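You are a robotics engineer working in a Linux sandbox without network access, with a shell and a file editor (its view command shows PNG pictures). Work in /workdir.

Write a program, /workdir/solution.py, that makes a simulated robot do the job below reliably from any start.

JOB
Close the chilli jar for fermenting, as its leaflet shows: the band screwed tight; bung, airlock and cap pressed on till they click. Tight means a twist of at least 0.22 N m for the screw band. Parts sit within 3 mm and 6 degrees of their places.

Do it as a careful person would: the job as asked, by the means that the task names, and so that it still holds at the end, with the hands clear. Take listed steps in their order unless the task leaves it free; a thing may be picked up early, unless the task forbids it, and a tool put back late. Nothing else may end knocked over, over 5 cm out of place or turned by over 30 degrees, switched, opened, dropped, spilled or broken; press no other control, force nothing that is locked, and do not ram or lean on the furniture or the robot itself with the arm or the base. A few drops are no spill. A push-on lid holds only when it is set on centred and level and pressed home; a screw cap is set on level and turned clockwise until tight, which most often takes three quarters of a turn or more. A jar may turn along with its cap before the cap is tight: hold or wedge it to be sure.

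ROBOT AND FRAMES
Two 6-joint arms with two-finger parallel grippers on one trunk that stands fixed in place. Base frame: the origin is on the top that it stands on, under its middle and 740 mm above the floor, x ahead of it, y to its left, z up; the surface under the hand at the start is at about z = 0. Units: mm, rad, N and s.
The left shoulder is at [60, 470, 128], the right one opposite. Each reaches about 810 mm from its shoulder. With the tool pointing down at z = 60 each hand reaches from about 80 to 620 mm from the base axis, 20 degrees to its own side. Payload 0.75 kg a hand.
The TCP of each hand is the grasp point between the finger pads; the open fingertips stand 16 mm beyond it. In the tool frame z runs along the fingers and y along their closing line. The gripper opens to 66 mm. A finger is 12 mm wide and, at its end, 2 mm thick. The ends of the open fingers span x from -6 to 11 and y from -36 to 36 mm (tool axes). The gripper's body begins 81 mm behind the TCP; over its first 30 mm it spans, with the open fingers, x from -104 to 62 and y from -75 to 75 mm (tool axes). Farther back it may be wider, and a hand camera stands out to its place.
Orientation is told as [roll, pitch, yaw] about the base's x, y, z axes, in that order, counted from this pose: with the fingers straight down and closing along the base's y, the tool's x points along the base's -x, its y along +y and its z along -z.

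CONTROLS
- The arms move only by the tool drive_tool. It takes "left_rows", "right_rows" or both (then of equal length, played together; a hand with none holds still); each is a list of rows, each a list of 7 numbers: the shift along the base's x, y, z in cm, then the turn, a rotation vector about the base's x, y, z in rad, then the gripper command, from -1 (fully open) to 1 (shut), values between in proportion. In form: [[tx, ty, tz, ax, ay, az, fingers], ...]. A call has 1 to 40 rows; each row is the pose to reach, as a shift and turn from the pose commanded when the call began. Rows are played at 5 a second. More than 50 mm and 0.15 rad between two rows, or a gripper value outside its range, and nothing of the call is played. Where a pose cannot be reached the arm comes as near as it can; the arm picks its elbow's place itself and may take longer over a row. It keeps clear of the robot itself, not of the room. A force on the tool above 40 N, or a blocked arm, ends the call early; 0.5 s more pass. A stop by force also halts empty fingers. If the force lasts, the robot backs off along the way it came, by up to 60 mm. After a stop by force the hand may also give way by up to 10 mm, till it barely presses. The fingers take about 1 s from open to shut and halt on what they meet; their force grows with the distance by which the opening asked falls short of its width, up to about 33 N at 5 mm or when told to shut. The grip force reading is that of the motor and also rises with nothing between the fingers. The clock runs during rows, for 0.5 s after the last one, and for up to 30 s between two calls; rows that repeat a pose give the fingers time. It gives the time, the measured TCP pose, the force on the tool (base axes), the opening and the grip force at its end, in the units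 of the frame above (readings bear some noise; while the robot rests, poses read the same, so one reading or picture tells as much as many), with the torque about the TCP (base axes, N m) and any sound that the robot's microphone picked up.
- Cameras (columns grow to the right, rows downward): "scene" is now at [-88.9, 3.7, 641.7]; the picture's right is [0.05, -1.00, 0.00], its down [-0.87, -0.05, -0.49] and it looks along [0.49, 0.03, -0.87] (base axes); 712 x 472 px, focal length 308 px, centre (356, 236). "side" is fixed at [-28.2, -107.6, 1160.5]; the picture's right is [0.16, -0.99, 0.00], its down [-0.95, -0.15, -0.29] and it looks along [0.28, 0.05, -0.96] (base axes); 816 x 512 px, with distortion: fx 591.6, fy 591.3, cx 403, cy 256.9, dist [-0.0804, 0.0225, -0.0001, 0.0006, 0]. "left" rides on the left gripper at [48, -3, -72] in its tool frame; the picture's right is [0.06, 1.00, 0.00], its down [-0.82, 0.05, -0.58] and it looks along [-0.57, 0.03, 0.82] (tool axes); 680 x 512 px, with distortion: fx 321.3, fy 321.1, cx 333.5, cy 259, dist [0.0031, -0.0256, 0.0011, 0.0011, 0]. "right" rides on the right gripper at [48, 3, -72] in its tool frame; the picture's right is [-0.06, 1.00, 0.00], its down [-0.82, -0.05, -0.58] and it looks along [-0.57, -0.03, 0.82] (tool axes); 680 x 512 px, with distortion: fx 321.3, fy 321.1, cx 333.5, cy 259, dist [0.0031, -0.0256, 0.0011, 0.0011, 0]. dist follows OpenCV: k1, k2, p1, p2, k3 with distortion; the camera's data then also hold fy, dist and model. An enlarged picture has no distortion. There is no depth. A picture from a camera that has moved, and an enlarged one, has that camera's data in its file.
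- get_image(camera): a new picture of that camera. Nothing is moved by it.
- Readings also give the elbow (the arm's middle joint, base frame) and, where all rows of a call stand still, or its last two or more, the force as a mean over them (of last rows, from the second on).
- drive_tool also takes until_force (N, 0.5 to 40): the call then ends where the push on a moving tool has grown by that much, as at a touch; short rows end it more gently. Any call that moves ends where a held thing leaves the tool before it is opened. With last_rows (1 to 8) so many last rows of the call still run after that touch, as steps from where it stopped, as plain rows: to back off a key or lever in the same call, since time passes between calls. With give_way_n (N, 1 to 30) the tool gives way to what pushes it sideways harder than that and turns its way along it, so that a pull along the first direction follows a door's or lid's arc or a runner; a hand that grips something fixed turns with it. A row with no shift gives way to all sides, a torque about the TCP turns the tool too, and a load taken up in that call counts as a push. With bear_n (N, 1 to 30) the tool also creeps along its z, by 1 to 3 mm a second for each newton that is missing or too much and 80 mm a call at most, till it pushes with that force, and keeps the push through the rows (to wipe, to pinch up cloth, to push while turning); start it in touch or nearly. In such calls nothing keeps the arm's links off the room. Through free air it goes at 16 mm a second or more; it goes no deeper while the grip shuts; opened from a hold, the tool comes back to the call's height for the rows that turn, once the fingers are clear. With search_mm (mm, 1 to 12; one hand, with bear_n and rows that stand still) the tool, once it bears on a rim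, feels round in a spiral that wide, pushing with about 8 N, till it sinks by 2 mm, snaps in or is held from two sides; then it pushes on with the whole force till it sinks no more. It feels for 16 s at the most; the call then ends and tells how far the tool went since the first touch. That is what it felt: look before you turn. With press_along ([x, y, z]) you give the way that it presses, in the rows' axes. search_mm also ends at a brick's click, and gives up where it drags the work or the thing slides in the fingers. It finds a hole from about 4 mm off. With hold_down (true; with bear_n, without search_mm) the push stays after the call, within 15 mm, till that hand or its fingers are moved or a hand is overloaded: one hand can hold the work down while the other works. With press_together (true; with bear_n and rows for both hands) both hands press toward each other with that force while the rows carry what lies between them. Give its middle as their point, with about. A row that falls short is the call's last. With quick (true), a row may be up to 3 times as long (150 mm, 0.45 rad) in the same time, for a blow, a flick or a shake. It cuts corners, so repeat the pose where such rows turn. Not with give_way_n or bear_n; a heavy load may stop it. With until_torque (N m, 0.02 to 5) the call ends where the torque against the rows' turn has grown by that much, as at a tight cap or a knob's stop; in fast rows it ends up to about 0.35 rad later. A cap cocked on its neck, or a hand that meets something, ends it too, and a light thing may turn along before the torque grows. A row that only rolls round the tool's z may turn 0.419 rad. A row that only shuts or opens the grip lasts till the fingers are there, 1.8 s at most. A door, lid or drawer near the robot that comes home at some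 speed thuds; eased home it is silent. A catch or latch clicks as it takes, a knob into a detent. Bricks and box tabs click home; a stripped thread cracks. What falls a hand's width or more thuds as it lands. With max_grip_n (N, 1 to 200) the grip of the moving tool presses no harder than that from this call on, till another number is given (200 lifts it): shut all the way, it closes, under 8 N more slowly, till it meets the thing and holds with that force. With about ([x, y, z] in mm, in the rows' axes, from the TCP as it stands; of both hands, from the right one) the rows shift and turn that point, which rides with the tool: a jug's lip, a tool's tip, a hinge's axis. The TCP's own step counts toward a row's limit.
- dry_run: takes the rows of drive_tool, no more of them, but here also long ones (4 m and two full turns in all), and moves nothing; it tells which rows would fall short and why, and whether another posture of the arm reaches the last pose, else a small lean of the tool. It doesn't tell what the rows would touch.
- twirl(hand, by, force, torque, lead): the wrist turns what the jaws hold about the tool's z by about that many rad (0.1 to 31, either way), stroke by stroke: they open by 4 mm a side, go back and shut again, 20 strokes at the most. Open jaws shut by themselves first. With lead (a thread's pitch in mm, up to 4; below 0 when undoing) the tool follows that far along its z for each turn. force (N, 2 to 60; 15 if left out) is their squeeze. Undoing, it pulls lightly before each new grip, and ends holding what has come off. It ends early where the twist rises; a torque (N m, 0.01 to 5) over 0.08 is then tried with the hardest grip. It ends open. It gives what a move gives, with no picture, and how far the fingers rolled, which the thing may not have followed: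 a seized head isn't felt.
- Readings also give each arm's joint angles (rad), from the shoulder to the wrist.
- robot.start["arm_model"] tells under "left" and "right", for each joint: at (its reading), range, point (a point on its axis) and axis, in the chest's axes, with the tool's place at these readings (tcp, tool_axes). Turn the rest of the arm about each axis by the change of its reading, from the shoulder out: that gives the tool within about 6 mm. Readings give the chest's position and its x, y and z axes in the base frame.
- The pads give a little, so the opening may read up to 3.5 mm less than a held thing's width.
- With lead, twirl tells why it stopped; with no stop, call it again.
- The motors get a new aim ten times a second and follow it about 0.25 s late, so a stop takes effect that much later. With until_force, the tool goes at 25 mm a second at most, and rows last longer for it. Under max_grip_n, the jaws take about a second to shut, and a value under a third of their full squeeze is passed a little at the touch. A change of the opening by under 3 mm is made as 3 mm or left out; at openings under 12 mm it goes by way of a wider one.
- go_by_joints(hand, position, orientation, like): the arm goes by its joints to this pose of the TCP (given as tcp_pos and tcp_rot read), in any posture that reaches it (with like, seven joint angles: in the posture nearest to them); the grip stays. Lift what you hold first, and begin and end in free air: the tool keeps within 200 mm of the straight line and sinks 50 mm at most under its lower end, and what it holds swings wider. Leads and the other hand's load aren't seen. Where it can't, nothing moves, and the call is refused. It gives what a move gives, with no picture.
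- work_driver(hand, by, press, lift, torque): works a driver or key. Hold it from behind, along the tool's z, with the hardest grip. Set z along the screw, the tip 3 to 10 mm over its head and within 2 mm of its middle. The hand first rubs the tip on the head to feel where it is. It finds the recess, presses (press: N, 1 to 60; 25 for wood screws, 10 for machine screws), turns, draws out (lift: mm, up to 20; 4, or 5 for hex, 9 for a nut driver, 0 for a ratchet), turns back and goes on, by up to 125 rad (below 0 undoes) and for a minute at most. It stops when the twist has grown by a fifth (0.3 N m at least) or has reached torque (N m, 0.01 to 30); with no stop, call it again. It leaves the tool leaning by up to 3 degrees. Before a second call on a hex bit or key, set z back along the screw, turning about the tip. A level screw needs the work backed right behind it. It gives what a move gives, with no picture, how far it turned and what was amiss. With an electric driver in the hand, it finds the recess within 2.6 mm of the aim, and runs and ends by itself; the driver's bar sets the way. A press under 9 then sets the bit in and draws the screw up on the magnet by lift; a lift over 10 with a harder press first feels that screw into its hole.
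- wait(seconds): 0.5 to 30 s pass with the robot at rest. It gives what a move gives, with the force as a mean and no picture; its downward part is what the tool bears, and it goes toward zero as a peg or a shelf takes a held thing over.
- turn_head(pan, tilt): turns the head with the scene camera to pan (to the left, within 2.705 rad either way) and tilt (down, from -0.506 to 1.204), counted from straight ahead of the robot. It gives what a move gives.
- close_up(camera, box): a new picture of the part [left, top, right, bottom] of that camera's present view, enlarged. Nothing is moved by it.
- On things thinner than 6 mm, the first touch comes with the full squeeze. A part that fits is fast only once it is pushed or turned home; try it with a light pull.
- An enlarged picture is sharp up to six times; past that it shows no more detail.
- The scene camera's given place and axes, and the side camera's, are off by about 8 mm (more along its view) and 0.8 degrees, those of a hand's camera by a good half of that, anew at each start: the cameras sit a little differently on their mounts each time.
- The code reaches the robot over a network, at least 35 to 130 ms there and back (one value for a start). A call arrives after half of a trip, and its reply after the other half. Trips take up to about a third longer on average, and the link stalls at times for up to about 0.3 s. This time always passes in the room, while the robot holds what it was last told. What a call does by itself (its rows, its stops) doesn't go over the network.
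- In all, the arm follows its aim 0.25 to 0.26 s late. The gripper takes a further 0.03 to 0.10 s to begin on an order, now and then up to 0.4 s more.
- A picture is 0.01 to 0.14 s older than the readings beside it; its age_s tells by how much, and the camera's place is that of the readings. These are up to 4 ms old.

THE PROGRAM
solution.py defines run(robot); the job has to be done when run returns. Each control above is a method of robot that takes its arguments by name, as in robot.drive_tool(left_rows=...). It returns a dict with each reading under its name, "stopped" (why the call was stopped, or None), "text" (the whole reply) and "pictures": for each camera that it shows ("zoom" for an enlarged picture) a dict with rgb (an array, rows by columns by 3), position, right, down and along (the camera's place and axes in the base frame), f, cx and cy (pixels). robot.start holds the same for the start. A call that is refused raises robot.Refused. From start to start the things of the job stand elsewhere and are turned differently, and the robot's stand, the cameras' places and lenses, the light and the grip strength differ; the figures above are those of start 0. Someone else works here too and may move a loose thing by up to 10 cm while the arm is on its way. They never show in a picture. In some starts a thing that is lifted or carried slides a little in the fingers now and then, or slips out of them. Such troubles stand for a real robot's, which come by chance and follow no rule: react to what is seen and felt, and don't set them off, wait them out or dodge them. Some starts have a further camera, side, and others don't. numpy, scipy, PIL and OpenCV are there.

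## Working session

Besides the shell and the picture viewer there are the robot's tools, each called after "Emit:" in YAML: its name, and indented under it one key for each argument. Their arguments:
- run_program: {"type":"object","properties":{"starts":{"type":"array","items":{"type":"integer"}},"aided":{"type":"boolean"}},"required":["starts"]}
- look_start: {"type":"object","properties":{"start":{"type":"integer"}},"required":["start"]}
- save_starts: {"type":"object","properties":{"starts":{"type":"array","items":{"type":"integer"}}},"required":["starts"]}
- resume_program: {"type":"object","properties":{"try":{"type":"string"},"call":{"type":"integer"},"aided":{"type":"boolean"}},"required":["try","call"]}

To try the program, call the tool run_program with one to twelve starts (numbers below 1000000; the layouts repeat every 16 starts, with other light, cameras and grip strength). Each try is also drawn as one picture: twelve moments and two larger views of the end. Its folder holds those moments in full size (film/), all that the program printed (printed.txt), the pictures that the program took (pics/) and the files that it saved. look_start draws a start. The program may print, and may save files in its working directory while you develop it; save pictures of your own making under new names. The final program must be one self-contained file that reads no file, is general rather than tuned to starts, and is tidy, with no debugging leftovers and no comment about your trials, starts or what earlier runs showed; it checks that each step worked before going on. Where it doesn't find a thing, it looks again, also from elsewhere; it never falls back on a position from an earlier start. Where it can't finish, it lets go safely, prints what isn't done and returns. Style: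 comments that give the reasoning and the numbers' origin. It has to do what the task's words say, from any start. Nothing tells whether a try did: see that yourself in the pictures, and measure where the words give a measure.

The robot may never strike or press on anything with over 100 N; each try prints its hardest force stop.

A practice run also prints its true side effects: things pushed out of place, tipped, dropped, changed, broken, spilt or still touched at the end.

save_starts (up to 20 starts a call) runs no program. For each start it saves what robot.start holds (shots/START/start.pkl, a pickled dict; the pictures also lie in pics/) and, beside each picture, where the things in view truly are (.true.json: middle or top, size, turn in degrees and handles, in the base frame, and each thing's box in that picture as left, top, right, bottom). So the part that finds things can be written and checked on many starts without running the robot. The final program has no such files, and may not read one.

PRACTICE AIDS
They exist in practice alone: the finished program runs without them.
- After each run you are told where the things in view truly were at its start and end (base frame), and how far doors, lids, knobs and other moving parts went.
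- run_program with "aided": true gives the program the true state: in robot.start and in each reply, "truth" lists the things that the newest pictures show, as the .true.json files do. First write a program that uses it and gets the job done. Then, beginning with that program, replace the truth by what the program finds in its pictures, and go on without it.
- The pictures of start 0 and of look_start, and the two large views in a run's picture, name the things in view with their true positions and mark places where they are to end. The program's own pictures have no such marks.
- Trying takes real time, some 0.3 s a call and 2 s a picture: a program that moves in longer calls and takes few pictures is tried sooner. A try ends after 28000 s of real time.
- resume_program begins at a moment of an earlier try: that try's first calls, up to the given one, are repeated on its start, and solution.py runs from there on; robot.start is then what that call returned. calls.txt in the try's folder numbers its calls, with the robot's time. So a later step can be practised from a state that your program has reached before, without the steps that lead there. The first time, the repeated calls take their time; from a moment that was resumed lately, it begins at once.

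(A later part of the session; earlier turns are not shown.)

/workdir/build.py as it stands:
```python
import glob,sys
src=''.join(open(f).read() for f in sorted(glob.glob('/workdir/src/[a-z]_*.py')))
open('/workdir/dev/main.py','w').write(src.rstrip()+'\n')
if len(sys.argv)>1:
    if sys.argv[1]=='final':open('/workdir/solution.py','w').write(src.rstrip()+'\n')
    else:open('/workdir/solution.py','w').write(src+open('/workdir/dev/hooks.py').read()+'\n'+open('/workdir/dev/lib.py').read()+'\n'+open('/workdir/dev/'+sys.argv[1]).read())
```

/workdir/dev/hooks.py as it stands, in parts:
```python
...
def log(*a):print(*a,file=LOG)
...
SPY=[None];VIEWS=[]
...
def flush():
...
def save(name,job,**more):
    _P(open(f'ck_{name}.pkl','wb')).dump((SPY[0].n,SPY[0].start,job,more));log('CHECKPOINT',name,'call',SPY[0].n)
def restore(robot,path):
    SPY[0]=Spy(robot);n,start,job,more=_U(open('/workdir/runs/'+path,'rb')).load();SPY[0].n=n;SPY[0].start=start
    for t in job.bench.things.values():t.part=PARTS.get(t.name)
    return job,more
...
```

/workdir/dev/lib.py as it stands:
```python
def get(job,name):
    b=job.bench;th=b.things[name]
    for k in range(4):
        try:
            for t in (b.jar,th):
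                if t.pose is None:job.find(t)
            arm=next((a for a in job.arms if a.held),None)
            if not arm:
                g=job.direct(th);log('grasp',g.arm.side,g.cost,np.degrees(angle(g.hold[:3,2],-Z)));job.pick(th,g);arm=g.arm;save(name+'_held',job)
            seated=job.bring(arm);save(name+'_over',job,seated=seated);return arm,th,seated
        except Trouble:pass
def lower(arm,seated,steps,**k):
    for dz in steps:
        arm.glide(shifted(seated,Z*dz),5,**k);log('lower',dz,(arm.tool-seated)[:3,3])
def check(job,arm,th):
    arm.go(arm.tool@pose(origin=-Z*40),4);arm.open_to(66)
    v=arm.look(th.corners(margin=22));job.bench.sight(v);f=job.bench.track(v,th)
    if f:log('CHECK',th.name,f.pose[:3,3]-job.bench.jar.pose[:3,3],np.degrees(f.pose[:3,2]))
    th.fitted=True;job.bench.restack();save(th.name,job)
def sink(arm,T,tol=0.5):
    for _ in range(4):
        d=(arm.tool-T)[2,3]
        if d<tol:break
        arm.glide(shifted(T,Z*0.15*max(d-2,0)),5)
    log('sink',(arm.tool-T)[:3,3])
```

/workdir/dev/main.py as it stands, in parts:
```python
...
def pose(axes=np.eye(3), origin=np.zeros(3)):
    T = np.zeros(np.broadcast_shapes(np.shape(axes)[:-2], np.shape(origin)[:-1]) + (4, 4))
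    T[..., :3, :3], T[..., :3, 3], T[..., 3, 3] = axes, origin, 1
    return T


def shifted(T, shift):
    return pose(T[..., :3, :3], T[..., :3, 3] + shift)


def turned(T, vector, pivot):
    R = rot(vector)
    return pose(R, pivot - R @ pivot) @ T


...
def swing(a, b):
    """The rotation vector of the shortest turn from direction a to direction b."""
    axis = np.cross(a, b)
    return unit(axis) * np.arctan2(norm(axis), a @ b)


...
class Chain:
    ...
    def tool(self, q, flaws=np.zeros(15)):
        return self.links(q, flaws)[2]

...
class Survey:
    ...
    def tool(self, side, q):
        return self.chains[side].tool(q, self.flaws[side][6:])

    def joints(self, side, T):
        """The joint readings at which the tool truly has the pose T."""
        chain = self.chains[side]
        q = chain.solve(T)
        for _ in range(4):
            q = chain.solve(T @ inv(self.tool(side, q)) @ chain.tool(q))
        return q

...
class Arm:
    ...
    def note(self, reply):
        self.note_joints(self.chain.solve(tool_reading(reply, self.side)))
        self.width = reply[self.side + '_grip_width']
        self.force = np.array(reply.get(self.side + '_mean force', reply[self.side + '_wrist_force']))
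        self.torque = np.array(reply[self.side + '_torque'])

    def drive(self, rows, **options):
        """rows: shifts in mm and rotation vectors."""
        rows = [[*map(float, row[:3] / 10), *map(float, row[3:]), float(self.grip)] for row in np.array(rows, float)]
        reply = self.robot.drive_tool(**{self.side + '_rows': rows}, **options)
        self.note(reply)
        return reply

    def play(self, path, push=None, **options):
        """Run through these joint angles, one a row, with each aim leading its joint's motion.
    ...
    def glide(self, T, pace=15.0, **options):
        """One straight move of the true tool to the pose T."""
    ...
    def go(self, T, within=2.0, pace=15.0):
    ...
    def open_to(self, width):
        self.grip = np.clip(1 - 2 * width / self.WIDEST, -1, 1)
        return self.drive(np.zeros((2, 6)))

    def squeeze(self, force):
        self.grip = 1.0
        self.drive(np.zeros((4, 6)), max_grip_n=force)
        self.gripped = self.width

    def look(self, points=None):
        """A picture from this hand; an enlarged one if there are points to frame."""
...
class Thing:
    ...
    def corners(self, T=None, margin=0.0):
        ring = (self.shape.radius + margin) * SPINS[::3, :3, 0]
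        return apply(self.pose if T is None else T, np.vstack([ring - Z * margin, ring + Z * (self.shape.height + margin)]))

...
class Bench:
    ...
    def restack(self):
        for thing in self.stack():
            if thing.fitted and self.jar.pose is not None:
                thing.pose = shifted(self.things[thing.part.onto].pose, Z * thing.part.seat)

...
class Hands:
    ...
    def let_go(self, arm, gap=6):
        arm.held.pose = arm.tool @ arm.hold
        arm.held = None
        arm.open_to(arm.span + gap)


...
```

```bash
cd /workdir
cat > dev/x6.py <<'EOF'
def twist(arm,axis,a,push,pace=0.1,drop=0.0,**o):
    n=int(abs(a)/pace)+1;T=arm.tool
    P=np.array([shifted(turned(T,Z*a*k/n,axis),-Z*drop*k/n) for k in range(1,n+1)])
    return arm.play(arm.survey.joints(arm.side,P),push=None if push is None else -Z*push,**o)
def run(robot):
    job,more=restore(robot,'017_start0/ck_band_on.pkl');b=job.bench;seated=more['seated'];arm=job.arms[0];th=arm.held
    log(arm.chain.limits)
    try:
        axis=(arm.tool@arm.hold)[:3,3]
        arm.open_to(66);twist(arm,axis,2.6,None);arm.squeeze(33)
        arm.glide(arm.tool,push=-Z*10)
        tot=0
        for k in range(45):
            if arm.q[5]<-2.5:
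                arm.glide(arm.tool);arm.open_to(66);twist(arm,axis,2.5,None);twist(arm,axis,2.5,None);arm.squeeze(33);arm.glide(arm.tool,push=-Z*10)
                arm.look(th.corners(arm.tool@arm.hold,25))
            q0=arm.q[5];twist(arm,axis,-.3,10,drop=.15);tot+=q0-arm.q[5]
            log('turn',round(tot,2),(arm.tool-seated)[:3,3],round(q0-arm.q[5],3),arm.torque[2],arm.force)
            if k%5==4:save(f'turn{k}',job,seated=seated,axis=axis,tot=tot)
            if arm.torque[2]>.33:break
        save('tight',job,seated=seated,axis=axis,tot=tot)
        arm.look(th.corners(arm.tool@arm.hold,25))
    except Exception:traceback.print_exc();log(traceback.format_exc())
    flush()
EOF
python3 build.py x6.py
```

```text
(no output)
```

Emit:
resume_program:
  try: "017_start0"
  call: 183

```text
start 0: the program ran to its end; ended at 327 s after 60 calls; force stops 0; side effects: fj band is still touched; picture: runs/018_start0/film.png
truly, at the start (base frame, mm): chilli jar middle [244.0, 145.0, 53.0], turned 110.0 degrees; stoneware weight middle [338.0, 231.0, 11.0], turned -140.0 degrees; rubber seal middle [140.0, 297.0, 18.0], turned 55.0 degrees; lid insert middle [382.0, 151.0, 9.0], turned -54.0 degrees; airlock float middle [292.0, -2.0, 18.0], turned -159.0 degrees; screw band middle [383.0, 362.0, 10.0], turned -52.0 degrees; rubber bung middle [447.0, -39.0, 9.0], turned 165.0 degrees; airlock middle [201.0, -90.0, 16.0], turned -40.0 degrees; airlock cap middle [203.0, 41.0, 7.0], turned -119.0 degrees; oak stave middle [377.0, -425.0, 49.0], turned 180.0 degrees; fermenting jar leaflet middle [614.0, 255.0, 133.0], turned -89.0 degrees; oak stave middle [377.0, -387.0, 49.0], turned 180.0 degrees; oak stave middle [423.0, -425.0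, 49.0], turned 180.0 degrees; oak stave middle [377.0, -349.0, 49.0], turned 180.0 degrees; oak stave middle [423.0, -387.0, 49.0], turned 180.0 degrees; top hoop middle [255.0, -470.0, 7.0], turned 90.0 degrees
truly, at the end (base frame, mm): chilli jar middle [290.0, 66.0, 54.0], turned 70.0 degrees; stoneware weight middle [289.0, 69.0, 91.0], turned 91.0 degrees; lid insert middle [289.0, 67.0, 113.0], turned -64.0 degrees; airlock float middle [292.0, -2.0, 18.0], turned -159.0 degrees; screw band middle [289.0, 66.0, 105.0], turned 117.0 degrees; rubber bung middle [447.0, -39.0, 9.0], turned 165.0 degrees; airlock middle [201.0, -90.0, 16.0], turned -40.0 degrees; airlock cap middle [203.0, 40.0, 7.0], turned -120.0 degrees; airlock holder middle [370.0, -15.0, 13.0], turned -90.0 degrees; seal rest middle [140.0, 297.0, 8.0], turned 55.0 degrees; oak stave middle [377.0, -425.0, 49.0], turned 180.0 degrees; oak stave middle [377.0, -387.0, 49.0], turned 180.0 degrees; oak stave middle [423.0, -425.0, 49.0], turned 180.0 degrees; oak stave middle [377.0, -349.0, 49.0], turned 180.0 degrees; oak stave middle [423.0, -387.0, 49.0], turned 180.0 degrees; top hoop middle [255.0, -470.0, 7.0], turned 90.0 degrees
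```

```bash
cd /workdir && grep -v '^  #.* n4 .*w 58' runs/018_start0/log.txt | cut -c1-200
```

```text
[[-3.05  3.05]
 [-1.82  1.22]
 [ 0.03  3.11]
 [-3.05  3.05]
 [-1.83  2.2 ]
 [-3.05  3.05]]
  #184 t225 l n2 [0. 0. 0.]  p [243.3, 137.8, 121.9] F [-0.7, 1.3, -1.1] T [-0.09, -0.01, -0.02] w 65.9 0.1
  #185 t231 l n28 [0.2  4.62 5.67]  p [243.2, 143.9, 115.9] F [4.9, -6.6, 0.7] T [0.03, 0.09, -0.08] w 65.9 0.0
  #187 t234 l n6 [ -3.27   3.42 -15.23]  p [242.7, 143.7, 115.8] F [0.5, 1.6, 13.1] T [-0.14, -0.23, -0.05] w 58.2 32.5
turn 0.3 [1.07 5.22 0.18] 0.303 0.13 [-3.7  5.5  7. ]
turn 0.61 [ 2.05  4.69 -0.26] 0.307 0.13 [-5.3  6.9 10.9]
turn 0.91 [ 3.24  3.65 -0.49] 0.298 0.14 [-4.2  5.6  7.4]
turn 1.2 [ 3.84  2.15 -1.12] 0.294 0.17 [-3.6  6.   7.2]
turn 1.49 [ 4.34  1.04 -1.44] 0.289 0.14 [-3.9  7.4  8. ]
CHECKPOINT turn4 call 192
turn 1.77 [ 4.17 -0.43 -1.81] 0.278 0.11 [-2.8  7.2  7.2]
turn 2.05 [ 3.71 -1.57 -2.19] 0.279 0.11 [-2.7  6.8  8. ]
turn 2.32 [ 2.87 -2.98 -2.42] 0.269 0.18 [-2.6  6.2  7.5]
turn 2.58 [ 1.84 -3.85 -2.59] 0.267 0.14 [1.  3.5 9.4]
turn 2.85 [ 0.52 -4.21 -3.12] 0.266 0.17 [ 3.9 -4.3  8.5]
CHECKPOINT turn9 call 197
turn 3.12 [-0.99 -4.47 -3.35] 0.268 0.15 [ 3.6 -3.7  8.4]
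turn 3.39 [-2.49 -4.25 -3.6 ] 0.268 0.15 [ 4.9 -4.2  8.8]
turn 3.66 [-3.92 -3.07 -3.75] 0.273 0.17 [ 3.5 -4.2  9.3]
turn 3.94 [-4.96 -2.34 -4.08] 0.28 0.08 [ 2.7 -4.2  8.1]
turn 4.23 [-5.94 -1.16 -4.38] 0.286 0.12 [ 4.2 -6.3  8.6]
CHECKPOINT turn14 call 202
turn 4.53 [-6.95  0.57 -4.73] 0.301 0.11 [ 3.2 -6.1  9.3]
turn 4.84 [-7.22  2.14 -4.73] 0.312 0.08 [ 2.4 -7.8  7.9]
turn 5.16 [-7.1   3.4  -4.99] 0.318 0.15 [ 3.7 -7.8  6.7]
  #206 t261 l n6 [ 3.57 -9.76 14.04]  p [236.1, 140.7, 111.0] F [1.6, 1.6, -0.8] T [-0.03, 0.08, -0.07] w 58.2 32.3
  #207 t262 l n2 [0. 0. 0.]  p [236.7, 139.6, 112.3] F [1.7, -1.4, -4.7] T [-0.05, 0.05, -0.08] w 65.9 0.0
  #208 t268 l n27 [11.63 -2.58 -6.32]  p [245.2, 135.4, 111.6] F [-3.7, 5.7, -1.1] T [-0.02, -0.06, -0.08] w 65.9 0.1
  #209 t274 l n27 [-6.36 11.03  2.48]  p [243.9, 144.8, 112.2] F [5.6, -7.2, 0.2] T [0.07, 0.04, -0.05] w 65.9 0.0
  #211 t277 l n6 [ -1.27   6.88 -15.79]  p [243.4, 144.9, 112.0] F [3.1, -4.9, 12.2] T [0.0, 0.17, 0.0] w 58.6 33.0
turn 5.46 [ 1.73  5.44 -3.35] 0.304 0.13 [-3.2  0.7  5.8]
turn 5.76 [ 3.72  3.65 -3.61] 0.299 0.15 [-3.   3.5  6.6]
CHECKPOINT turn19 call 214
turn 6.05 [ 4.63  1.89 -4.21] 0.293 0.22 [-2.   4.5  7. ]
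turn 6.33 [ 5.37  0.2  -4.49] 0.28 0.18 [-2.9  3.6  8.5]
turn 6.6 [ 5.14 -1.86 -4.82] 0.272 0.11 [-1.8  4.8  9. ]
turn 6.87 [ 4.52 -4.02 -5.29] 0.268 0.16 [ 0.3 -0.1  9.9]
turn 7.14 [ 3.22 -5.76 -5.4 ] 0.264 0.15 [-0.7  2.5 11.7]
CHECKPOINT turn24 call 219
turn 7.4 [ 1.52 -7.02 -5.64] 0.264 0.16 [ 5.6 -6.9  7.9]
turn 7.67 [-0.29 -7.28 -5.91] 0.265 0.16 [ 5.6 -8.2  8.8]
turn 7.95 [-3.21 -6.7  -5.85] 0.281 0.09 [ 3.6 -4.7  5.1]
turn 8.23 [-5.34 -6.05 -5.99] 0.281 0.09 [ 5.7 -8.2  8.4]
turn 8.51 [-8.61 -4.88 -5.87] 0.285 0.11 [ 3.9 -6.7  9.4]
CHECKPOINT turn29 call 224
turn 8.82 [-12.7   -3.46  -5.62] 0.304 0.11 [ 1.3 -5.4  6.8]
turn 9.13 [-16.77  -0.51  -5.49] 0.318 0.07 [ 1.9 -8.4 10. ]
turn 9.46 [-19.68   2.63  -5.3 ] 0.324 0.1 [ 2.4 -8.2  8.9]
turn 9.79 [-22.74   7.12  -5.34] 0.333 0.08 [ 0.4 -7.6  7.2]
turn 10.12 [-25.55  14.45  -5.04] 0.327 0.1 [-1.1 -5.   9.1]
CHECKPOINT turn34 call 229
  #230 t302 l n6 [-4.76 -9.41 13.53]  p [217.2, 153.7, 110.1] F [2.4, -4.1, -1.1] T [0.17, -0.03, -0.09] w 58.6 33.2
  #231 t303 l n2 [0. 0. 0.]  p [216.6, 152.1, 112.6] F [2.4, -2.6, -1.7] T [0.11, -0.02, -0.07] w 65.9 0.1
  #232 t309 l n27 [ 40.58 -37.37  -2.71]  p [250.3, 113.3, 112.3] F [-5.8, 8.5, -1.4] T [-0.07, -0.02, -0.14] w 65.9 0.0
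  #233 t315 l n27 [-1.6  54.58  0.51]  p [254.6, 165.2, 112.2] F [3.7, -7.1, 0.1] T [0.08, -0.08, 0.01] w 65.9 0.0
  #234 t317 l n4 [0. 0. 0.] {'max_grip_n': 33} p [253.7, 165.8, 112.4] F [3.2, -4.5, 0.0] T [-0.11, -0.02, -0.07] w 0.0 22.8
  #235 t319 l n6 [ -0.54   4.07 -14.22]  p [253.4, 169.0, 104.1] F [-1.0, 0.7, 2.2] T [-0.1, -0.01, 0.04] w 0.0 23.0
  #237 t320 l n4 [ 9.88 -4.87 -4.42]  p [262.4, 168.1, 95.6] F [-5.8, 6.6, -0.6] T [-0.09, -0.02, 0.14] w 0.0 22.5
turn 10.4 [ 18.52  29.26 -18.89] 0.287 0.14 [-5.8  6.6 -0.6]
  #238 t322 l n4 [ 6.59 -5.39 -8.39]  p [270.2, 163.9, 87.3] F [-3.9, 8.1, -0.6] T [-0.12, 0.0, 0.12] w 0.0 22.3
turn 10.68 [ 26.4   25.26 -27.2 ] 0.276 0.12 [-3.9  8.1 -0.6]
  #239 t323 l n4 [ 5.81 -8.05 -8.6 ]  p [275.5, 157.4, 78.0] F [-4.1, 7.5, -0.6] T [0.05, 0.08, 0.13] w 0.0 23.0
turn 10.94 [ 31.85  19.   -36.56] 0.263 0.13 [-4.1  7.5 -0.6]
  #240 t324 l n4 [ 2.16 -8.41 -9.56]  p [278.9, 148.9, 68.9] F [-3.3, 6.6, 0.2] T [0.02, 0.09, 0.11] w 0.0 23.0
turn 11.2 [ 35.46  10.75 -45.75] 0.256 0.11 [-3.3  6.6  0.2]
  #241 t326 l n4 [-0.17 -9.49 -9.39]  p [279.5, 139.3, 60.0] F [-4.6, 7.1, 1.1] T [-0.11, 0.11, 0.18] w 0.0 22.6
turn 11.45 [ 36.32   1.39 -54.75] 0.254 0.18 [-4.6  7.1  1.1]
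CHECKPOINT turn39 call 241
  #242 t327 l n4 [ -5.39  -5.01 -12.91]  p [280.5, 130.4, 54.1] F [1.8, 2.1, 7.6] T [-0.29, 0.26, 0.37] w 0.0 23.0
turn 11.7 [ 37.56  -7.31 -60.77] 0.247 0.37 [1.8 2.1 7.6]
CHECKPOINT tight call 242
```

```bash
cd /workdir
cat > dev/x6.py <<'EOF'
def roll(arm,q0,to,push,pace=0.4,dz=0.0,**o):
    a=arm.q[5];n=int(abs(to-a)/pace)+1
    q1=arm.survey.joints(arm.side,shifted(arm.survey.tool(arm.side,q0),Z*dz));q1[5]=to
    st=q0.copy();st[5]=a;st[:5]=arm.q[:5]
    return arm.play(np.linspace(st,q1,n+1)[1:],push=None if push is None else -Z*push,**o)
def run(robot):
    job,more=restore(robot,'017_start0/ck_band_on.pkl');b=job.bench;seated=more['seated'];arm=job.arms[0];th=arm.held
    try:
        top=(arm.tool@arm.hold)[:3,3];z0=arm.tool[2,3]
        arm.drive([[0,0,3,0,0,0]]*2);arm.open_to(66)
        T=arm.tool;T=turned(T,swing(T[:3,2],-Z),T[:3,3]);T[:3,3]=[*b.jar.pose[:2,3],z0]
        arm.go(T,.8);q0=arm.survey.joints('left',T);tot=0
        for s in range(2):
            roll(arm,q0,2.7,None,dz=-tot*4/6.28);log('off',(arm.tool-T)[:3,3]);arm.squeeze(33);log('off',(arm.tool-T)[:3,3])
            for k in range(4 if s==0 else 3):
                a=arm.q[5];roll(arm,q0,a-1.3 if s==0 else a-1.1,6,dz=-(tot+1.3)*4/6.28);tot+=a-arm.q[5]
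                log('turn',round(tot,2),(arm.tool-T)[:3,3],arm.torque[2],arm.force)
            if s==0:
                arm.glide(arm.tool);arm.open_to(66)
        save('near',job,T=T,q0=q0,tot=tot)
        for k in range(14):
            a=arm.q[5];roll(arm,q0,a-.15,22,pace=.06,dz=-(min(tot+.15,9.5))*4/6.28);tot+=a-arm.q[5]
            log('turn',round(tot,2),(arm.tool-T)[:3,3],arm.torque[2],arm.force)
            if arm.torque[2]>.45:break
        save('tight',job,T=T,q0=q0,tot=tot)
    except Exception:traceback.print_exc();log(traceback.format_exc())
    flush()
EOF
python3 build.py x6.py
```

```text
(no output)
```

Emit:
resume_program:
  try: "017_start0"
  call: 183

```text
start 0: the program ran to its end; ended at 234 s after 10 calls; force stops 0; side effects: fj band is still touched; picture: runs/019_start0/film.png
truly, at the start (base frame, mm): chilli jar middle [244.0, 145.0, 53.0], turned 110.0 degrees; stoneware weight middle [338.0, 231.0, 11.0], turned -140.0 degrees; rubber seal middle [140.0, 297.0, 18.0], turned 55.0 degrees; lid insert middle [382.0, 151.0, 9.0], turned -54.0 degrees; airlock float middle [292.0, -2.0, 18.0], turned -159.0 degrees; screw band middle [383.0, 362.0, 10.0], turned -52.0 degrees; rubber bung middle [447.0, -39.0, 9.0], turned 165.0 degrees; airlock middle [201.0, -90.0, 16.0], turned -40.0 degrees; airlock cap middle [203.0, 41.0, 7.0], turned -119.0 degrees; oak stave middle [377.0, -425.0, 49.0], turned 180.0 degrees; fermenting jar leaflet middle [614.0, 255.0, 133.0], turned -89.0 degrees; oak stave middle [377.0, -387.0, 49.0], turned 180.0 degrees; oak stave middle [423.0, -425.0, 49.0], turned 180.0 degrees; oak stave middle [377.0, -349.0, 49.0], turned 180.0 degrees; oak stave middle [423.0,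 -387.0, 49.0], turned 180.0 degrees; top hoop middle [255.0, -470.0, 7.0], turned 90.0 degrees
truly, at the end (base frame, mm): chilli jar middle [243.0, 145.0, 53.0], turned 109.0 degrees; stoneware weight middle [243.0, 146.0, 91.0], turned 130.0 degrees; lid insert middle [243.0, 146.0, 113.0], turned -25.0 degrees; airlock float middle [292.0, -2.0, 18.0], turned -159.0 degrees; screw band middle [243.0, 145.0, 111.0], turned -22.0 degrees; rubber bung middle [447.0, -39.0, 9.0], turned 165.0 degrees; airlock middle [201.0, -90.0, 16.0], turned -40.0 degrees; airlock cap middle [203.0, 41.0, 7.0], turned -119.0 degrees; seal rest middle [140.0, 297.0, 8.0], turned 55.0 degrees; airlock holder middle [370.0, -15.0, 13.0], turned -90.0 degrees; oak stave middle [377.0, -425.0, 49.0], turned 180.0 degrees; oak stave middle [377.0, -387.0, 49.0], turned 180.0 degrees; oak stave middle [423.0, -425.0, 49.0], turned 180.0 degrees; oak stave middle [377.0, -349.0, 49.0], turned 180.0 degrees; oak stave middle [423.0, -387.0, 49.0], turned 180.0 degrees; top hoop middle [255.0, -470.0, 7.0], turned 90.0 degrees
Traceback (most recent call last):
  File "solution.py", line 1520, in run
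    a=arm.q[5];roll(arm,q0,a-1.3 if s==0 else a-1.1,6,dz=-(tot+1.3)*4/6.28);tot+=a-arm.q[5]
               ~~~~^^^^^^^^^^^^^^^^^^^^^^^^^^^^^^^^^^^^^^^^^^^^^^^^^^^^^^^^
  File "solution.py", line 1509, in roll
    return arm.play(np.linspace(st,q1,n+1)[1:],push=None if push is None else -Z*push,**o)
           ~~~~~~~~^^^^^^^^^^^^^^^^^^^^^^^^^^^^^^^^^^^^^^^^^^^^^^^^^^^^^^^^^^^^^^^^^^^^^^^
  File "solution.py", line 714, in play
    reply = self.drive(np.c_[aims[:, :3, 3] - origin[:3, 3], rotvec(aims[:, :3, :3] @ origin[:3, :3].T)], **options)
  File "solution.py", line 696, in drive
    reply = self.robot.drive_tool(**{self.side + '_rows': rows}, **options)
  File "solution.py", line 1421, in g
    r=f(**kw);s.n+=1;s.t=r.get('time',s.t)
Refused: row 1 steps farther than a row can; nothing moved
```

```bash
cd /workdir && cut -c1-200 runs/019_start0/log.txt
```

```text
  #184 t224 l n2 [0. 0. 3.]  p [243.3, 137.4, 121.8] F [0.3, -0.3, 5.7] T [-0.17, -0.03, -0.05] w 58.2 32.9
  #185 t225 l n2 [0. 0. 0.]  p [243.4, 137.6, 121.9] F [-0.6, 2.6, -0.5] T [-0.11, 0.02, -0.07] w 65.9 0.0
  #186 t226 l n2 [1.28 3.8  5.15]  p [241.6, 140.9, 118.4] F [3.3, -8.5, 1.2] T [0.13, 0.01, 0.03] w 65.9 0.0
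  #187 t227 l n2 [ 3.11 -3.46  7.63]  p [242.4, 141.9, 120.8] F [-0.3, 0.5, -4.5] T [-0.05, -0.01, -0.08] w 65.9 0.0
  #188 t228 l n2 [-2.73 -3.51 -5.69]  p [243.4, 139.9, 122.5] F [-3.6, 7.3, -1.8] T [-0.02, -0.08, 0.07] w 65.9 0.2
  #189 t229 l n2 [-2.92  3.79 -4.77]  p [243.0, 139.1, 122.3] F [0.8, -0.5, 2.7] T [0.02, -0.05, 0.02] w 65.9 0.1
  #190 t230 l n2 [-0.65  1.95  3.42]  p [242.3, 140.3, 122.0] F [3.4, -5.5, 1.1] T [-0.03, -0.07, -0.08] w 65.9 0.1
  #191 t232 l n8 [ 0.72 -0.98 -0.06]  p [241.8, 140.0, 118.9] F [3.8, -5.3, -1.8] T [-0.12, 0.0, -0.07] w 65.9 0.1
off [-0.57 -0.12 -2.66]
  #192 t234 l n4 [0. 0. 0.] {'max_grip_n': 33} p [241.8, 140.1, 118.9] F [4.0, -7.0, 0.1] T [0.11, 0.12, -0.08] w 58.2 32.9
off [-0.56 -0.01 -2.67]
Traceback (most recent call last):
  File "solution.py", line 1520, in run
    a=arm.q[5];roll(arm,q0,a-1.3 if s==0 else a-1.1,6,dz=-(tot+1.3)*4/6.28);tot+=a-arm.q[5]
               ~~~~^^^^^^^^^^^^^^^^^^^^^^^^^^^^^^^^^^^^^^^^^^^^^^^^^^^^^^^^
  File "solution.py", line 1509, in roll
    return arm.play(np.linspace(st,q1,n+1)[1:],push=None if push is None else -Z*push,**o)
           ~~~~~~~~^^^^^^^^^^^^^^^^^^^^^^^^^^^^^^^^^^^^^^^^^^^^^^^^^^^^^^^^^^^^^^^^^^^^^^^
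  File "solution.py", line 714, in play
    reply = self.drive(np.c_[aims[:, :3, 3] - origin[:3, 3], rotvec(aims[:, :3, :3] @ origin[:3, :3].T)], **options)
  File "solution.py", line 696, in drive
    reply = self.robot.drive_tool(**{self.side + '_rows': rows}, **options)
  File "solution.py", line 1421, in g
    r=f(**kw);s.n+=1;s.t=r.get('time',s.t)
Refused: row 1 steps farther than a row can; nothing moved
```

```bash
cd /workdir && sed -i 's/pace=0.4,dz/pace=0.135,dz/; s/roll(arm,q0,2.7,None,dz=-tot\*4\/6.28);log/roll(arm,q0,(2.7+arm.q[5])\/2,None,dz=-tot*4\/6.28);roll(arm,q0,2.7,None,dz=-tot*4\/6.28);log/' dev/x6.py && python3 build.py x6.py
```

```text
(no output)
```

Emit:
resume_program:
  try: "017_start0"
  call: 183

```text
start 0: the program ran to its end; ended at 289 s after 36 calls; force stops 0; side effects: fj band is still touched; picture: runs/020_start0/film.png
truly, at the start (base frame, mm): chilli jar middle [244.0, 145.0, 53.0], turned 110.0 degrees; stoneware weight middle [338.0, 231.0, 11.0], turned -140.0 degrees; rubber seal middle [140.0, 297.0, 18.0], turned 55.0 degrees; lid insert middle [382.0, 151.0, 9.0], turned -54.0 degrees; airlock float middle [292.0, -2.0, 18.0], turned -159.0 degrees; screw band middle [383.0, 362.0, 10.0], turned -52.0 degrees; rubber bung middle [447.0, -39.0, 9.0], turned 165.0 degrees; airlock middle [201.0, -90.0, 16.0], turned -40.0 degrees; airlock cap middle [203.0, 41.0, 7.0], turned -119.0 degrees; oak stave middle [377.0, -425.0, 49.0], turned 180.0 degrees; fermenting jar leaflet middle [614.0, 255.0, 133.0], turned -89.0 degrees; oak stave middle [377.0, -387.0, 49.0], turned 180.0 degrees; oak stave middle [423.0, -425.0, 49.0], turned 180.0 degrees; oak stave middle [377.0, -349.0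, 49.0], turned 180.0 degrees; oak stave middle [423.0, -387.0, 49.0], turned 180.0 degrees; top hoop middle [255.0, -470.0, 7.0], turned 90.0 degrees
truly, at the end (base frame, mm): chilli jar middle [241.0, 148.0, 53.0], turned 70.0 degrees; stoneware weight middle [241.0, 148.0, 91.0], turned 91.0 degrees; lid insert middle [241.0, 149.0, 112.0], turned -65.0 degrees; airlock float middle [292.0, -2.0, 18.0], turned -159.0 degrees; screw band middle [241.0, 148.0, 105.0], turned 98.0 degrees; rubber bung middle [447.0, -39.0, 9.0], turned 165.0 degrees; airlock middle [201.0, -90.0, 16.0], turned -40.0 degrees; airlock cap middle [203.0, 41.0, 7.0], turned -119.0 degrees; seal rest middle [140.0, 297.0, 8.0], turned 55.0 degrees; airlock holder middle [370.0, -15.0, 13.0], turned -90.0 degrees; oak stave middle [377.0, -425.0, 49.0], turned 180.0 degrees; oak stave middle [377.0, -387.0, 49.0], turned 180.0 degrees; oak stave middle [423.0, -425.0, 49.0], turned 180.0 degrees; oak stave middle [377.0, -349.0, 49.0], turned 180.0 degrees; oak stave middle [423.0, -387.0, 49.0], turned 180.0 degrees; top hoop middle [255.0, -470.0, 7.0], turned 90.0 degrees
```

```bash
cd /workdir && cut -c1-200 runs/020_start0/log.txt
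```

```text
  #184 t224 l n2 [0. 0. 3.]  p [243.3, 137.4, 121.8] F [0.3, -0.3, 5.7] T [-0.17, -0.03, -0.05] w 58.2 32.9
  #185 t225 l n2 [0. 0. 0.]  p [243.4, 137.6, 121.9] F [-0.6, 2.6, -0.5] T [-0.11, 0.02, -0.07] w 65.9 0.0
  #186 t226 l n2 [1.28 3.8  5.15]  p [241.6, 140.9, 118.4] F [3.3, -8.5, 1.2] T [0.13, 0.01, 0.03] w 65.9 0.0
  #187 t227 l n2 [ 3.11 -3.46  7.63]  p [242.4, 141.9, 120.8] F [-0.3, 0.5, -4.5] T [-0.05, -0.01, -0.08] w 65.9 0.0
  #188 t228 l n2 [-2.73 -3.51 -5.69]  p [243.4, 139.9, 122.5] F [-3.6, 7.3, -1.8] T [-0.02, -0.08, 0.07] w 65.9 0.2
  #189 t229 l n2 [-2.92  3.79 -4.77]  p [243.0, 139.1, 122.3] F [0.8, -0.5, 2.7] T [0.02, -0.05, 0.02] w 65.9 0.1
  #190 t230 l n2 [-0.65  1.95  3.42]  p [242.3, 140.3, 122.0] F [3.4, -5.5, 1.1] T [-0.03, -0.07, -0.08] w 65.9 0.1
  #191 t233 l n11 [ 0.68 -1.   -0.13]  p [241.6, 140.1, 118.4] F [5.0, -8.0, -0.5] T [0.06, 0.06, -0.07] w 65.9 0.1
  #192 t236 l n11 [ 3.3  -2.3   7.57]  p [240.9, 140.9, 121.4] F [0.0, -0.2, -5.4] T [-0.05, -0.03, -0.09] w 65.9 0.0
off [-1.5   0.75 -0.12]
  #193 t237 l n4 [0. 0. 0.] {'max_grip_n': 33} p [241.3, 140.5, 123.2] F [-1.7, 0.9, 0.8] T [-0.08, -0.12, -0.11] w 58.2 32.7
off [-1.1   0.35  1.66]
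  #194 t240 l n11 [ -1.66   4.15 -16.58]  p [241.7, 139.5, 121.7] F [-1.4, 1.4, 8.6] T [0.19, 0.12, 0.11] w 58.2 33.1
turn 1.29 [-0.68 -0.66  0.16] 0.11 [-1.4  1.4  8.6]
  #195 t243 l n11 [-0.9  -0.45 -0.84]  p [240.6, 138.8, 120.4] F [0.2, -1.0, 9.8] T [0.02, 0.31, 0.15] w 58.2 32.5
turn 2.58 [-1.76 -1.34 -1.11] 0.15 [ 0.2 -1.   9.8]
  #196 t246 l n11 [ 1.72  0.87 -0.81]  p [240.5, 139.2, 119.8] F [-1.0, -3.1, 13.3] T [0.14, 0.06, 0.13] w 58.2 32.8
turn 3.86 [-1.85 -0.9  -1.74] 0.13 [-1.  -3.1 13.3]
  #197 t248 l n11 [-0.71 -0.45  1.87]  p [242.3, 140.1, 118.9] F [1.3, -5.1, 9.4] T [0.33, -0.03, 0.12] w 58.2 33.2
turn 5.15 [-0.07 -0.01 -2.67] 0.12 [ 1.3 -5.1  9.4]
  #198 t250 l n6 [ 3.93 -5.62 14.27]  p [243.2, 139.9, 119.2] F [-2.7, 3.5, -2.1] T [-0.01, -0.03, -0.07] w 58.2 33.2
  #199 t251 l n2 [0. 0. 0.]  p [243.5, 139.4, 119.8] F [0.2, -0.1, -3.5] T [0.07, 0.06, -0.07] w 65.9 0.0
  #200 t256 l n21 [-1.07  0.66 -6.62]  p [242.1, 140.2, 120.4] F [-3.5, 6.8, -1.7] T [-0.11, 0.07, -0.05] w 65.9 0.1
  #201 t261 l n21 [-1.33  2.87 -5.74]  p [242.9, 139.1, 117.2] F [0.9, -2.6, 2.7] T [0.17, -0.02, -0.1] w 65.9 0.1
off [ 0.55 -1.01 -4.35]
  #202 t262 l n4 [0. 0. 0.] {'max_grip_n': 33} p [242.9, 139.0, 117.1] F [0.7, -0.6, 2.5] T [-0.12, 0.08, -0.08] w 57.9 32.8
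off [ 0.55 -1.11 -4.46]
  #203 t265 l n10 [-2.63  3.96 -8.39]  p [242.8, 139.1, 116.4] F [1.7, -5.6, 11.2] T [-0.16, 0.08, 0.18] w 57.9 32.5
turn 6.25 [ 0.45 -1.01 -5.15] 0.18 [ 1.7 -5.6 11.2]
  #204 t268 l n10 [ 0.45 -0.52  3.25]  p [242.9, 139.5, 115.8] F [0.7, -2.5, 4.8] T [-0.36, 0.04, 0.11] w 57.9 32.5
turn 7.34 [ 0.55 -0.6  -5.77] 0.11 [ 0.7 -2.5  4.8]
  #205 t270 l n10 [-0.72  0.34 -2.52]  p [242.6, 139.8, 114.9] F [3.0, -6.6, 10.0] T [0.07, 0.32, 0.12] w 57.9 32.5
turn 8.44 [ 0.24 -0.32 -6.66] 0.12 [ 3.  -6.6 10. ]
CHECKPOINT near call 205
  #206 t271 l n4 [ -6.89   4.68 -16.14]  p [243.0, 140.0, 113.0] F [6.0, -5.3, 21.1] T [0.07, 0.11, 0.16] w 57.9 32.9
turn 8.59 [ 0.64 -0.11 -8.55] 0.16 [ 6.  -5.3 21.1]
  #207 t273 l n4 [ 2.98 -4.13  6.94]  p [243.1, 140.1, 112.5] F [2.4, -1.3, 12.1] T [-0.11, -0.1, 0.13] w 57.9 32.2
turn 8.74 [ 0.74 -0.01 -9.03] 0.13 [ 2.4 -1.3 12.1]
  #208 t274 l n4 [ 0.1  -0.25  3.31]  p [243.0, 140.1, 112.5] F [4.5, -7.0, 12.1] T [0.15, 0.1, 0.1] w 57.9 32.6
turn 8.89 [ 0.64 -0.01 -9.03] 0.1 [ 4.5 -7.  12.1]
  #209 t276 l n4 [-0.05  0.05 -0.13]  p [242.9, 140.1, 112.3] F [3.8, -4.4, 10.7] T [0.02, -0.08, 0.11] w 57.9 32.2
turn 9.05 [ 0.54 -0.02 -9.23] 0.11 [ 3.8 -4.4 10.7]
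  #210 t277 l n4 [ 0.12  0.14 -0.09]  p [242.6, 140.3, 112.2] F [5.2, -6.5, 12.2] T [-0.05, 0.01, 0.16] w 57.9 32.5
turn 9.2 [ 0.24  0.18 -9.33] 0.16 [ 5.2 -6.5 12.2]
  #211 t278 l n4 [ 0.   -0.09 -0.07]  p [242.3, 140.1, 112.0] F [3.7, -4.3, 9.1] T [-0.17, 0.01, 0.19] w 57.9 31.9
turn 9.34 [-0.05 -0.01 -9.53] 0.19 [ 3.7 -4.3  9.1]
  #212 t280 l n4 [-0.18 -0.16 -0.11]  p [242.3, 140.2, 111.9] F [3.5, -3.4, 10.1] T [-0.06, -0.21, 0.11] w 57.9 33.1
turn 9.5 [-0.06  0.08 -9.62] 0.11 [ 3.5 -3.4 10.1]
  #213 t281 l n4 [0.28 0.2  0.05]  p [242.0, 140.3, 111.8] F [2.7, -3.7, 10.8] T [0.01, 0.02, 0.16] w 57.9 32.4
turn 9.65 [-0.36  0.18 -9.71] 0.16 [ 2.7 -3.7 10.8]
  #214 t282 l n4 [-0.1  -0.16  0.02]  p [242.0, 140.3, 111.7] F [3.3, -3.1, 9.7] T [0.01, 0.09, 0.14] w 57.9 31.7
turn 9.8 [-0.36  0.18 -9.81] 0.14 [ 3.3 -3.1  9.7]
  #215 t284 l n4 [0.1  0.09 0.  ]  p [241.6, 140.4, 111.3] F [1.8, -1.8, 10.9] T [0.01, -0.05, 0.25] w 57.9 32.1
turn 9.95 [ -0.76   0.28 -10.2 ] 0.25 [ 1.8 -1.8 10.9]
  #216 t285 l n4 [ 0.05 -0.12  0.03]  p [240.5, 141.5, 111.1] F [-0.1, 0.9, 10.8] T [-0.14, -0.07, 0.28] w 57.9 32.6
turn 10.09 [ -1.89   1.35 -10.36] 0.28 [-0.1  0.9 10.8]
  #217 t286 l n4 [ 0.32 -0.16  0.09]  p [240.2, 142.0, 110.9] F [0.8, -0.5, 11.6] T [0.01, 0.12, 0.26] w 57.9 32.8
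turn 10.23 [ -2.2    1.85 -10.55] 0.26 [ 0.8 -0.5 11.6]
  #218 t288 l n4 [-0.12  0.01  0.03]  p [240.1, 142.0, 110.7] F [0.0, -1.2, 10.7] T [0.06, 0.11, 0.31] w 57.9 33.3
turn 10.38 [ -2.3    1.84 -10.73] 0.31 [ 0.  -1.2 10.7]
  #219 t289 l n4 [ 0.16 -0.03  0.02]  p [240.3, 142.2, 110.5] F [1.0, 0.0, 9.8] T [-0.06, 0.11, 0.3] w 57.9 32.7
turn 10.53 [ -2.1    2.06 -10.95] 0.3 [1.  0.  9.8]
CHECKPOINT tight call 219
```

```bash
cd /workdir && cat > dev/x6.py <<'EOF'
def roll(arm,T,to,push,pace=0.135,dz=0.0,**o):
    a=arm.q[5];n=int(abs(to-a)/pace)+1
    T=T.copy();T[2,3]=arm.tool[2,3]+dz
    q1=arm.survey.joints(arm.side,T);q1[5]=to
    return arm.play(np.linspace(arm.q,q1,n+1)[1:],push=None if push is None else -Z*push,**o)
def run(robot):
    job,more=restore(robot,'020_start0/ck_near.pkl');b=job.bench;arm=job.arms[0];th=arm.held;T,tot=more['T'],more['tot']
    try:
        a=arm.q[5];roll(arm,T,a-.9,8,dz=-.9);tot+=a-arm.q[5];log('turn',round(tot,2),(arm.tool-T)[:3,3],arm.torque[2],arm.force)
        for k in range(10):
            a=arm.q[5];roll(arm,T,a-.1,24,pace=.03,dz=-.5);tot+=a-arm.q[5]
            log('turn',round(tot,2),round(a-arm.q[5],3),(arm.tool-T)[:3,3],arm.torque[2],arm.force)
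            if arm.torque[2]>.5:break
        arm.note(SPY[0].wait(seconds=2));log(arm.tool[2,3]-T[2,3],arm.torque,arm.force)
        arm.glide(arm.tool);log(arm.tool[2,3]-T[2,3]);job.let_go(arm,8);check(job,arm,th)
    except Exception:traceback.print_exc();log(traceback.format_exc())
    flush()
EOF
python3 build.py x6.py
```

```text
(no output)
```

Emit:
resume_program:
  try: "020_start0"
  call: 205

```text
start 0: the program ran to its end; ended at 285 s after 10 calls; force stops 0; side effects: none; picture: runs/021_start0/film.png
truly, at the start (base frame, mm): chilli jar middle [244.0, 145.0, 53.0], turned 110.0 degrees; stoneware weight middle [338.0, 231.0, 11.0], turned -140.0 degrees; rubber seal middle [140.0, 297.0, 18.0], turned 55.0 degrees; lid insert middle [382.0, 151.0, 9.0], turned -54.0 degrees; airlock float middle [292.0, -2.0, 18.0], turned -159.0 degrees; screw band middle [383.0, 362.0, 10.0], turned -52.0 degrees; rubber bung middle [447.0, -39.0, 9.0], turned 165.0 degrees; airlock middle [201.0, -90.0, 16.0], turned -40.0 degrees; airlock cap middle [203.0, 41.0, 7.0], turned -119.0 degrees; oak stave middle [377.0, -425.0, 49.0], turned 180.0 degrees; fermenting jar leaflet middle [614.0, 255.0, 133.0], turned -89.0 degrees; oak stave middle [377.0, -387.0, 49.0], turned 180.0 degrees; oak stave middle [423.0, -425.0, 49.0], turned 180.0 degrees; oak stave middle [377.0, -349.0, 49.0], turned 180.0 degrees; oak stave middle [423.0, -387.0, 49.0], turned 180.0 degrees; top hoop middle [255.0, -470.0, 7.0], turned 90.0 degrees
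truly, at the end (base frame, mm): chilli jar middle [243.0, 145.0, 53.0], turned 98.0 degrees; stoneware weight middle [244.0, 146.0, 91.0], turned 118.0 degrees; lid insert middle [243.0, 146.0, 113.0], turned -37.0 degrees; airlock float middle [292.0, -2.0, 18.0], turned -159.0 degrees; screw band middle [243.0, 145.0, 105.0], turned 149.0 degrees; rubber bung middle [447.0, -39.0, 9.0], turned 165.0 degrees; airlock middle [201.0, -90.0, 16.0], turned -40.0 degrees; airlock cap middle [203.0, 41.0, 7.0], turned -119.0 degrees; seal rest middle [140.0, 297.0, 8.0], turned 55.0 degrees; airlock holder middle [370.0, -15.0, 13.0], turned -90.0 degrees; oak stave middle [377.0, -425.0, 49.0], turned 180.0 degrees; oak stave middle [377.0, -387.0, 49.0], turned 180.0 degrees; oak stave middle [423.0, -425.0, 49.0], turned 180.0 degrees; oak stave middle [377.0, -349.0, 49.0], turned 180.0 degrees; oak stave middle [423.0, -387.0, 49.0], turned 180.0 degrees; top hoop middle [255.0, -470.0, 7.0], turned 90.0 degrees
```

```bash
cd /workdir && cut -c1-200 runs/021_start0/log.txt
```

```text
  #206 t272 l n8 [-0.81 -2.7  -4.14]  p [243.1, 139.5, 114.2] F [0.3, 0.0, 12.9] T [0.21, 0.16, 0.14] w 57.9 32.7
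turn 9.34 [ 0.75 -0.61 -7.36] 0.14 [ 0.3  0.  12.9]
  #207 t274 l n5 [ -6.76   8.27 -16.11]  p [242.5, 139.3, 109.9] F [5.5, -8.1, 20.6] T [0.11, -0.02, 0.05] w 57.9 32.6
turn 9.44 0.102 [  0.15  -0.82 -11.6 ] 0.05 [ 5.5 -8.1 20.6]
  #208 t275 l n5 [ 1.31 -0.52 -4.15]  p [242.0, 139.4, 104.2] F [3.6, -6.4, 24.3] T [0.24, 0.12, 0.22] w 57.9 32.9
turn 9.54 0.101 [ -0.32  -0.7  -17.29] 0.22 [ 3.6 -6.4 24.3]
  #209 t277 l n5 [ 0.04  0.27 -5.57]  p [241.8, 139.5, 104.2] F [3.1, -5.6, 33.1] T [0.52, 0.19, 0.6] w 57.9 32.4
turn 9.63 0.086 [ -0.52  -0.58 -17.3 ] 0.6 [ 3.1 -5.6 33.1]
  #210 t280 r n1 [0 0 0] {'seconds': 2} p [300.1, -471.1, 323.9] F [-0.1, -0.6, 0.2] T [0.02, 0.0, 0.0] w 65.9 0.0
-17.39784758472703 [0.73 0.21 0.42] [ 3.15 -5.84 32.73]
  #211 t281 l n6 [  8.8  -13.68  31.67]  p [241.5, 140.0, 104.6] F [0.3, 1.5, 0.1] T [0.16, 0.0, -0.06] w 57.9 33.3
-16.923561881730933
  #212 t282 l n2 [0. 0. 0.]  p [241.7, 138.1, 104.8] F [0.9, 0.1, -3.3] T [-0.12, -0.04, -0.01] w 65.9 0.1
  #213 t284 l n4 [-0.03  2.51 41.87]  p [241.0, 139.6, 142.9] F [-0.6, -0.4, -5.1] T [-0.1, 0.04, -0.04] w 65.9 0.1
  #214 t285 l n2 [0. 0. 0.]  p [241.1, 139.6, 143.4] F [0.1, 0.0, -4.2] T [-0.15, 0.0, -0.08] w 65.9 0.0
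  v215 jar sup 0.49 sh 0.32 at [239.7 146.1   0.4] ax [ 0.3  0.2 57.3] d [-0.2 -0.8  0. ]
  v215 band sup 0.39 sh 0.56 at [250.2 149.2  75.8] ax [-1.3 -0.1 57.3] d [ 1.2  0.8 -1.5]
CHECK band [ 9.58  2.99 75.7 ] [-1.25 -0.11 57.28]
CHECKPOINT band call 215
```

```bash
cd /workdir
cat > dev/x6.py <<'EOF'
def roll(arm,T,to,push,pace=0.135,dz=0.0,**o):
    a=arm.q[5];n=int(abs(to-a)/pace)+1
    T=T.copy();T[2,3]=arm.tool[2,3]+dz
    q1=arm.survey.joints(arm.side,T);q1[5]=to
    return arm.play(np.linspace(arm.q,q1,n+1)[1:],push=None if push is None else -Z*push,**o)
def run(robot):
    job,more=restore(robot,'020_start0/ck_near.pkl');b=job.bench;arm=job.arms[0];th=arm.held;T,tot=more['T'],more['tot']
    try:
        a=arm.q[5];roll(arm,T,a-.9,8,dz=-.9);tot+=a-arm.q[5];log('turn',round(tot,2),(arm.tool-T)[:3,3],arm.torque[2],arm.force)
        arm.glide(arm.tool);job.let_go(arm,8);th.fitted=True;b.restack()
        U=arm.tool;U=turned(U,swing(U[:3,2],-Z),U[:3,3]);U[:3,3]=[*b.jar.pose[:2,3],115+16]
        arm.go(shifted(U,Z*6),1);arm.open_to(50);arm.look(th.corners(margin=10))
        arm.glide(shifted(U,-Z),4,push=-Z*3);log((arm.tool-U)[:3,3]);save('ontop',job,U=U,tot=tot)
        roll(arm,U,arm.q[5]-.01,15,dz=-.3);log((arm.tool-U)[:3,3])
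        roll(arm,U,arm.q[5]-.01,28,dz=-.3);log((arm.tool-U)[:3,3]);arm.look(th.corners(margin=10))
        for k in range(10):
            a=arm.q[5];roll(arm,U,a-.1,28,pace=.03,dz=-.3);tot+=a-arm.q[5]
            log('turn',round(tot,2),round(a-arm.q[5],3),(arm.tool-U)[:3,3],arm.torque[2],arm.force)
            if arm.torque[2]>.7:break
        arm.look(th.corners(margin=10))
        arm.glide(arm.tool);log(arm.tool[2,3]-U[2,3]);check(job,arm,th)
    except Exception:traceback.print_exc();log(traceback.format_exc())
    flush()
EOF
python3 build.py x6.py
```

```text
(no output)
```

Emit:
resume_program:
  try: "020_start0"
  call: 205

```text
start 0: the program ran to its end; ended at 305 s after 29 calls; force stops 0; side effects: none; picture: runs/022_start0/film.png
truly, at the start (base frame, mm): chilli jar middle [244.0, 145.0, 53.0], turned 110.0 degrees; stoneware weight middle [338.0, 231.0, 11.0], turned -140.0 degrees; rubber seal middle [140.0, 297.0, 18.0], turned 55.0 degrees; lid insert middle [382.0, 151.0, 9.0], turned -54.0 degrees; airlock float middle [292.0, -2.0, 18.0], turned -159.0 degrees; screw band middle [383.0, 362.0, 10.0], turned -52.0 degrees; rubber bung middle [447.0, -39.0, 9.0], turned 165.0 degrees; airlock middle [201.0, -90.0, 16.0], turned -40.0 degrees; airlock cap middle [203.0, 41.0, 7.0], turned -119.0 degrees; oak stave middle [377.0, -425.0, 49.0], turned 180.0 degrees; fermenting jar leaflet middle [614.0, 255.0, 133.0], turned -89.0 degrees; oak stave middle [377.0, -387.0, 49.0], turned 180.0 degrees; oak stave middle [423.0, -425.0, 49.0], turned 180.0 degrees; oak stave middle [377.0, -349.0, 49.0], turned 180.0 degrees; oak stave middle [423.0, -387.0, 49.0], turned 180.0 degrees; top hoop middle [255.0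, -470.0, 7.0], turned 90.0 degrees
truly, at the end (base frame, mm): chilli jar middle [243.0, 145.0, 53.0], turned 84.0 degrees; stoneware weight middle [244.0, 145.0, 91.0], turned 105.0 degrees; lid insert middle [243.0, 145.0, 112.0], turned -51.0 degrees; airlock float middle [292.0, -2.0, 18.0], turned -159.0 degrees; screw band middle [243.0, 145.0, 105.0], turned 109.0 degrees; rubber bung middle [447.0, -39.0, 9.0], turned 165.0 degrees; airlock middle [201.0, -90.0, 16.0], turned -40.0 degrees; airlock cap middle [203.0, 41.0, 7.0], turned -119.0 degrees; seal rest middle [140.0, 297.0, 8.0], turned 55.0 degrees; airlock holder middle [370.0, -15.0, 13.0], turned -90.0 degrees; oak stave middle [377.0, -425.0, 49.0], turned 180.0 degrees; oak stave middle [377.0, -387.0, 49.0], turned 180.0 degrees; oak stave middle [423.0, -425.0, 49.0], turned 180.0 degrees; oak stave middle [377.0, -349.0, 49.0], turned 180.0 degrees; oak stave middle [423.0, -387.0, 49.0], turned 180.0 degrees; top hoop middle [255.0, -470.0, 7.0], turned 90.0 degrees
```

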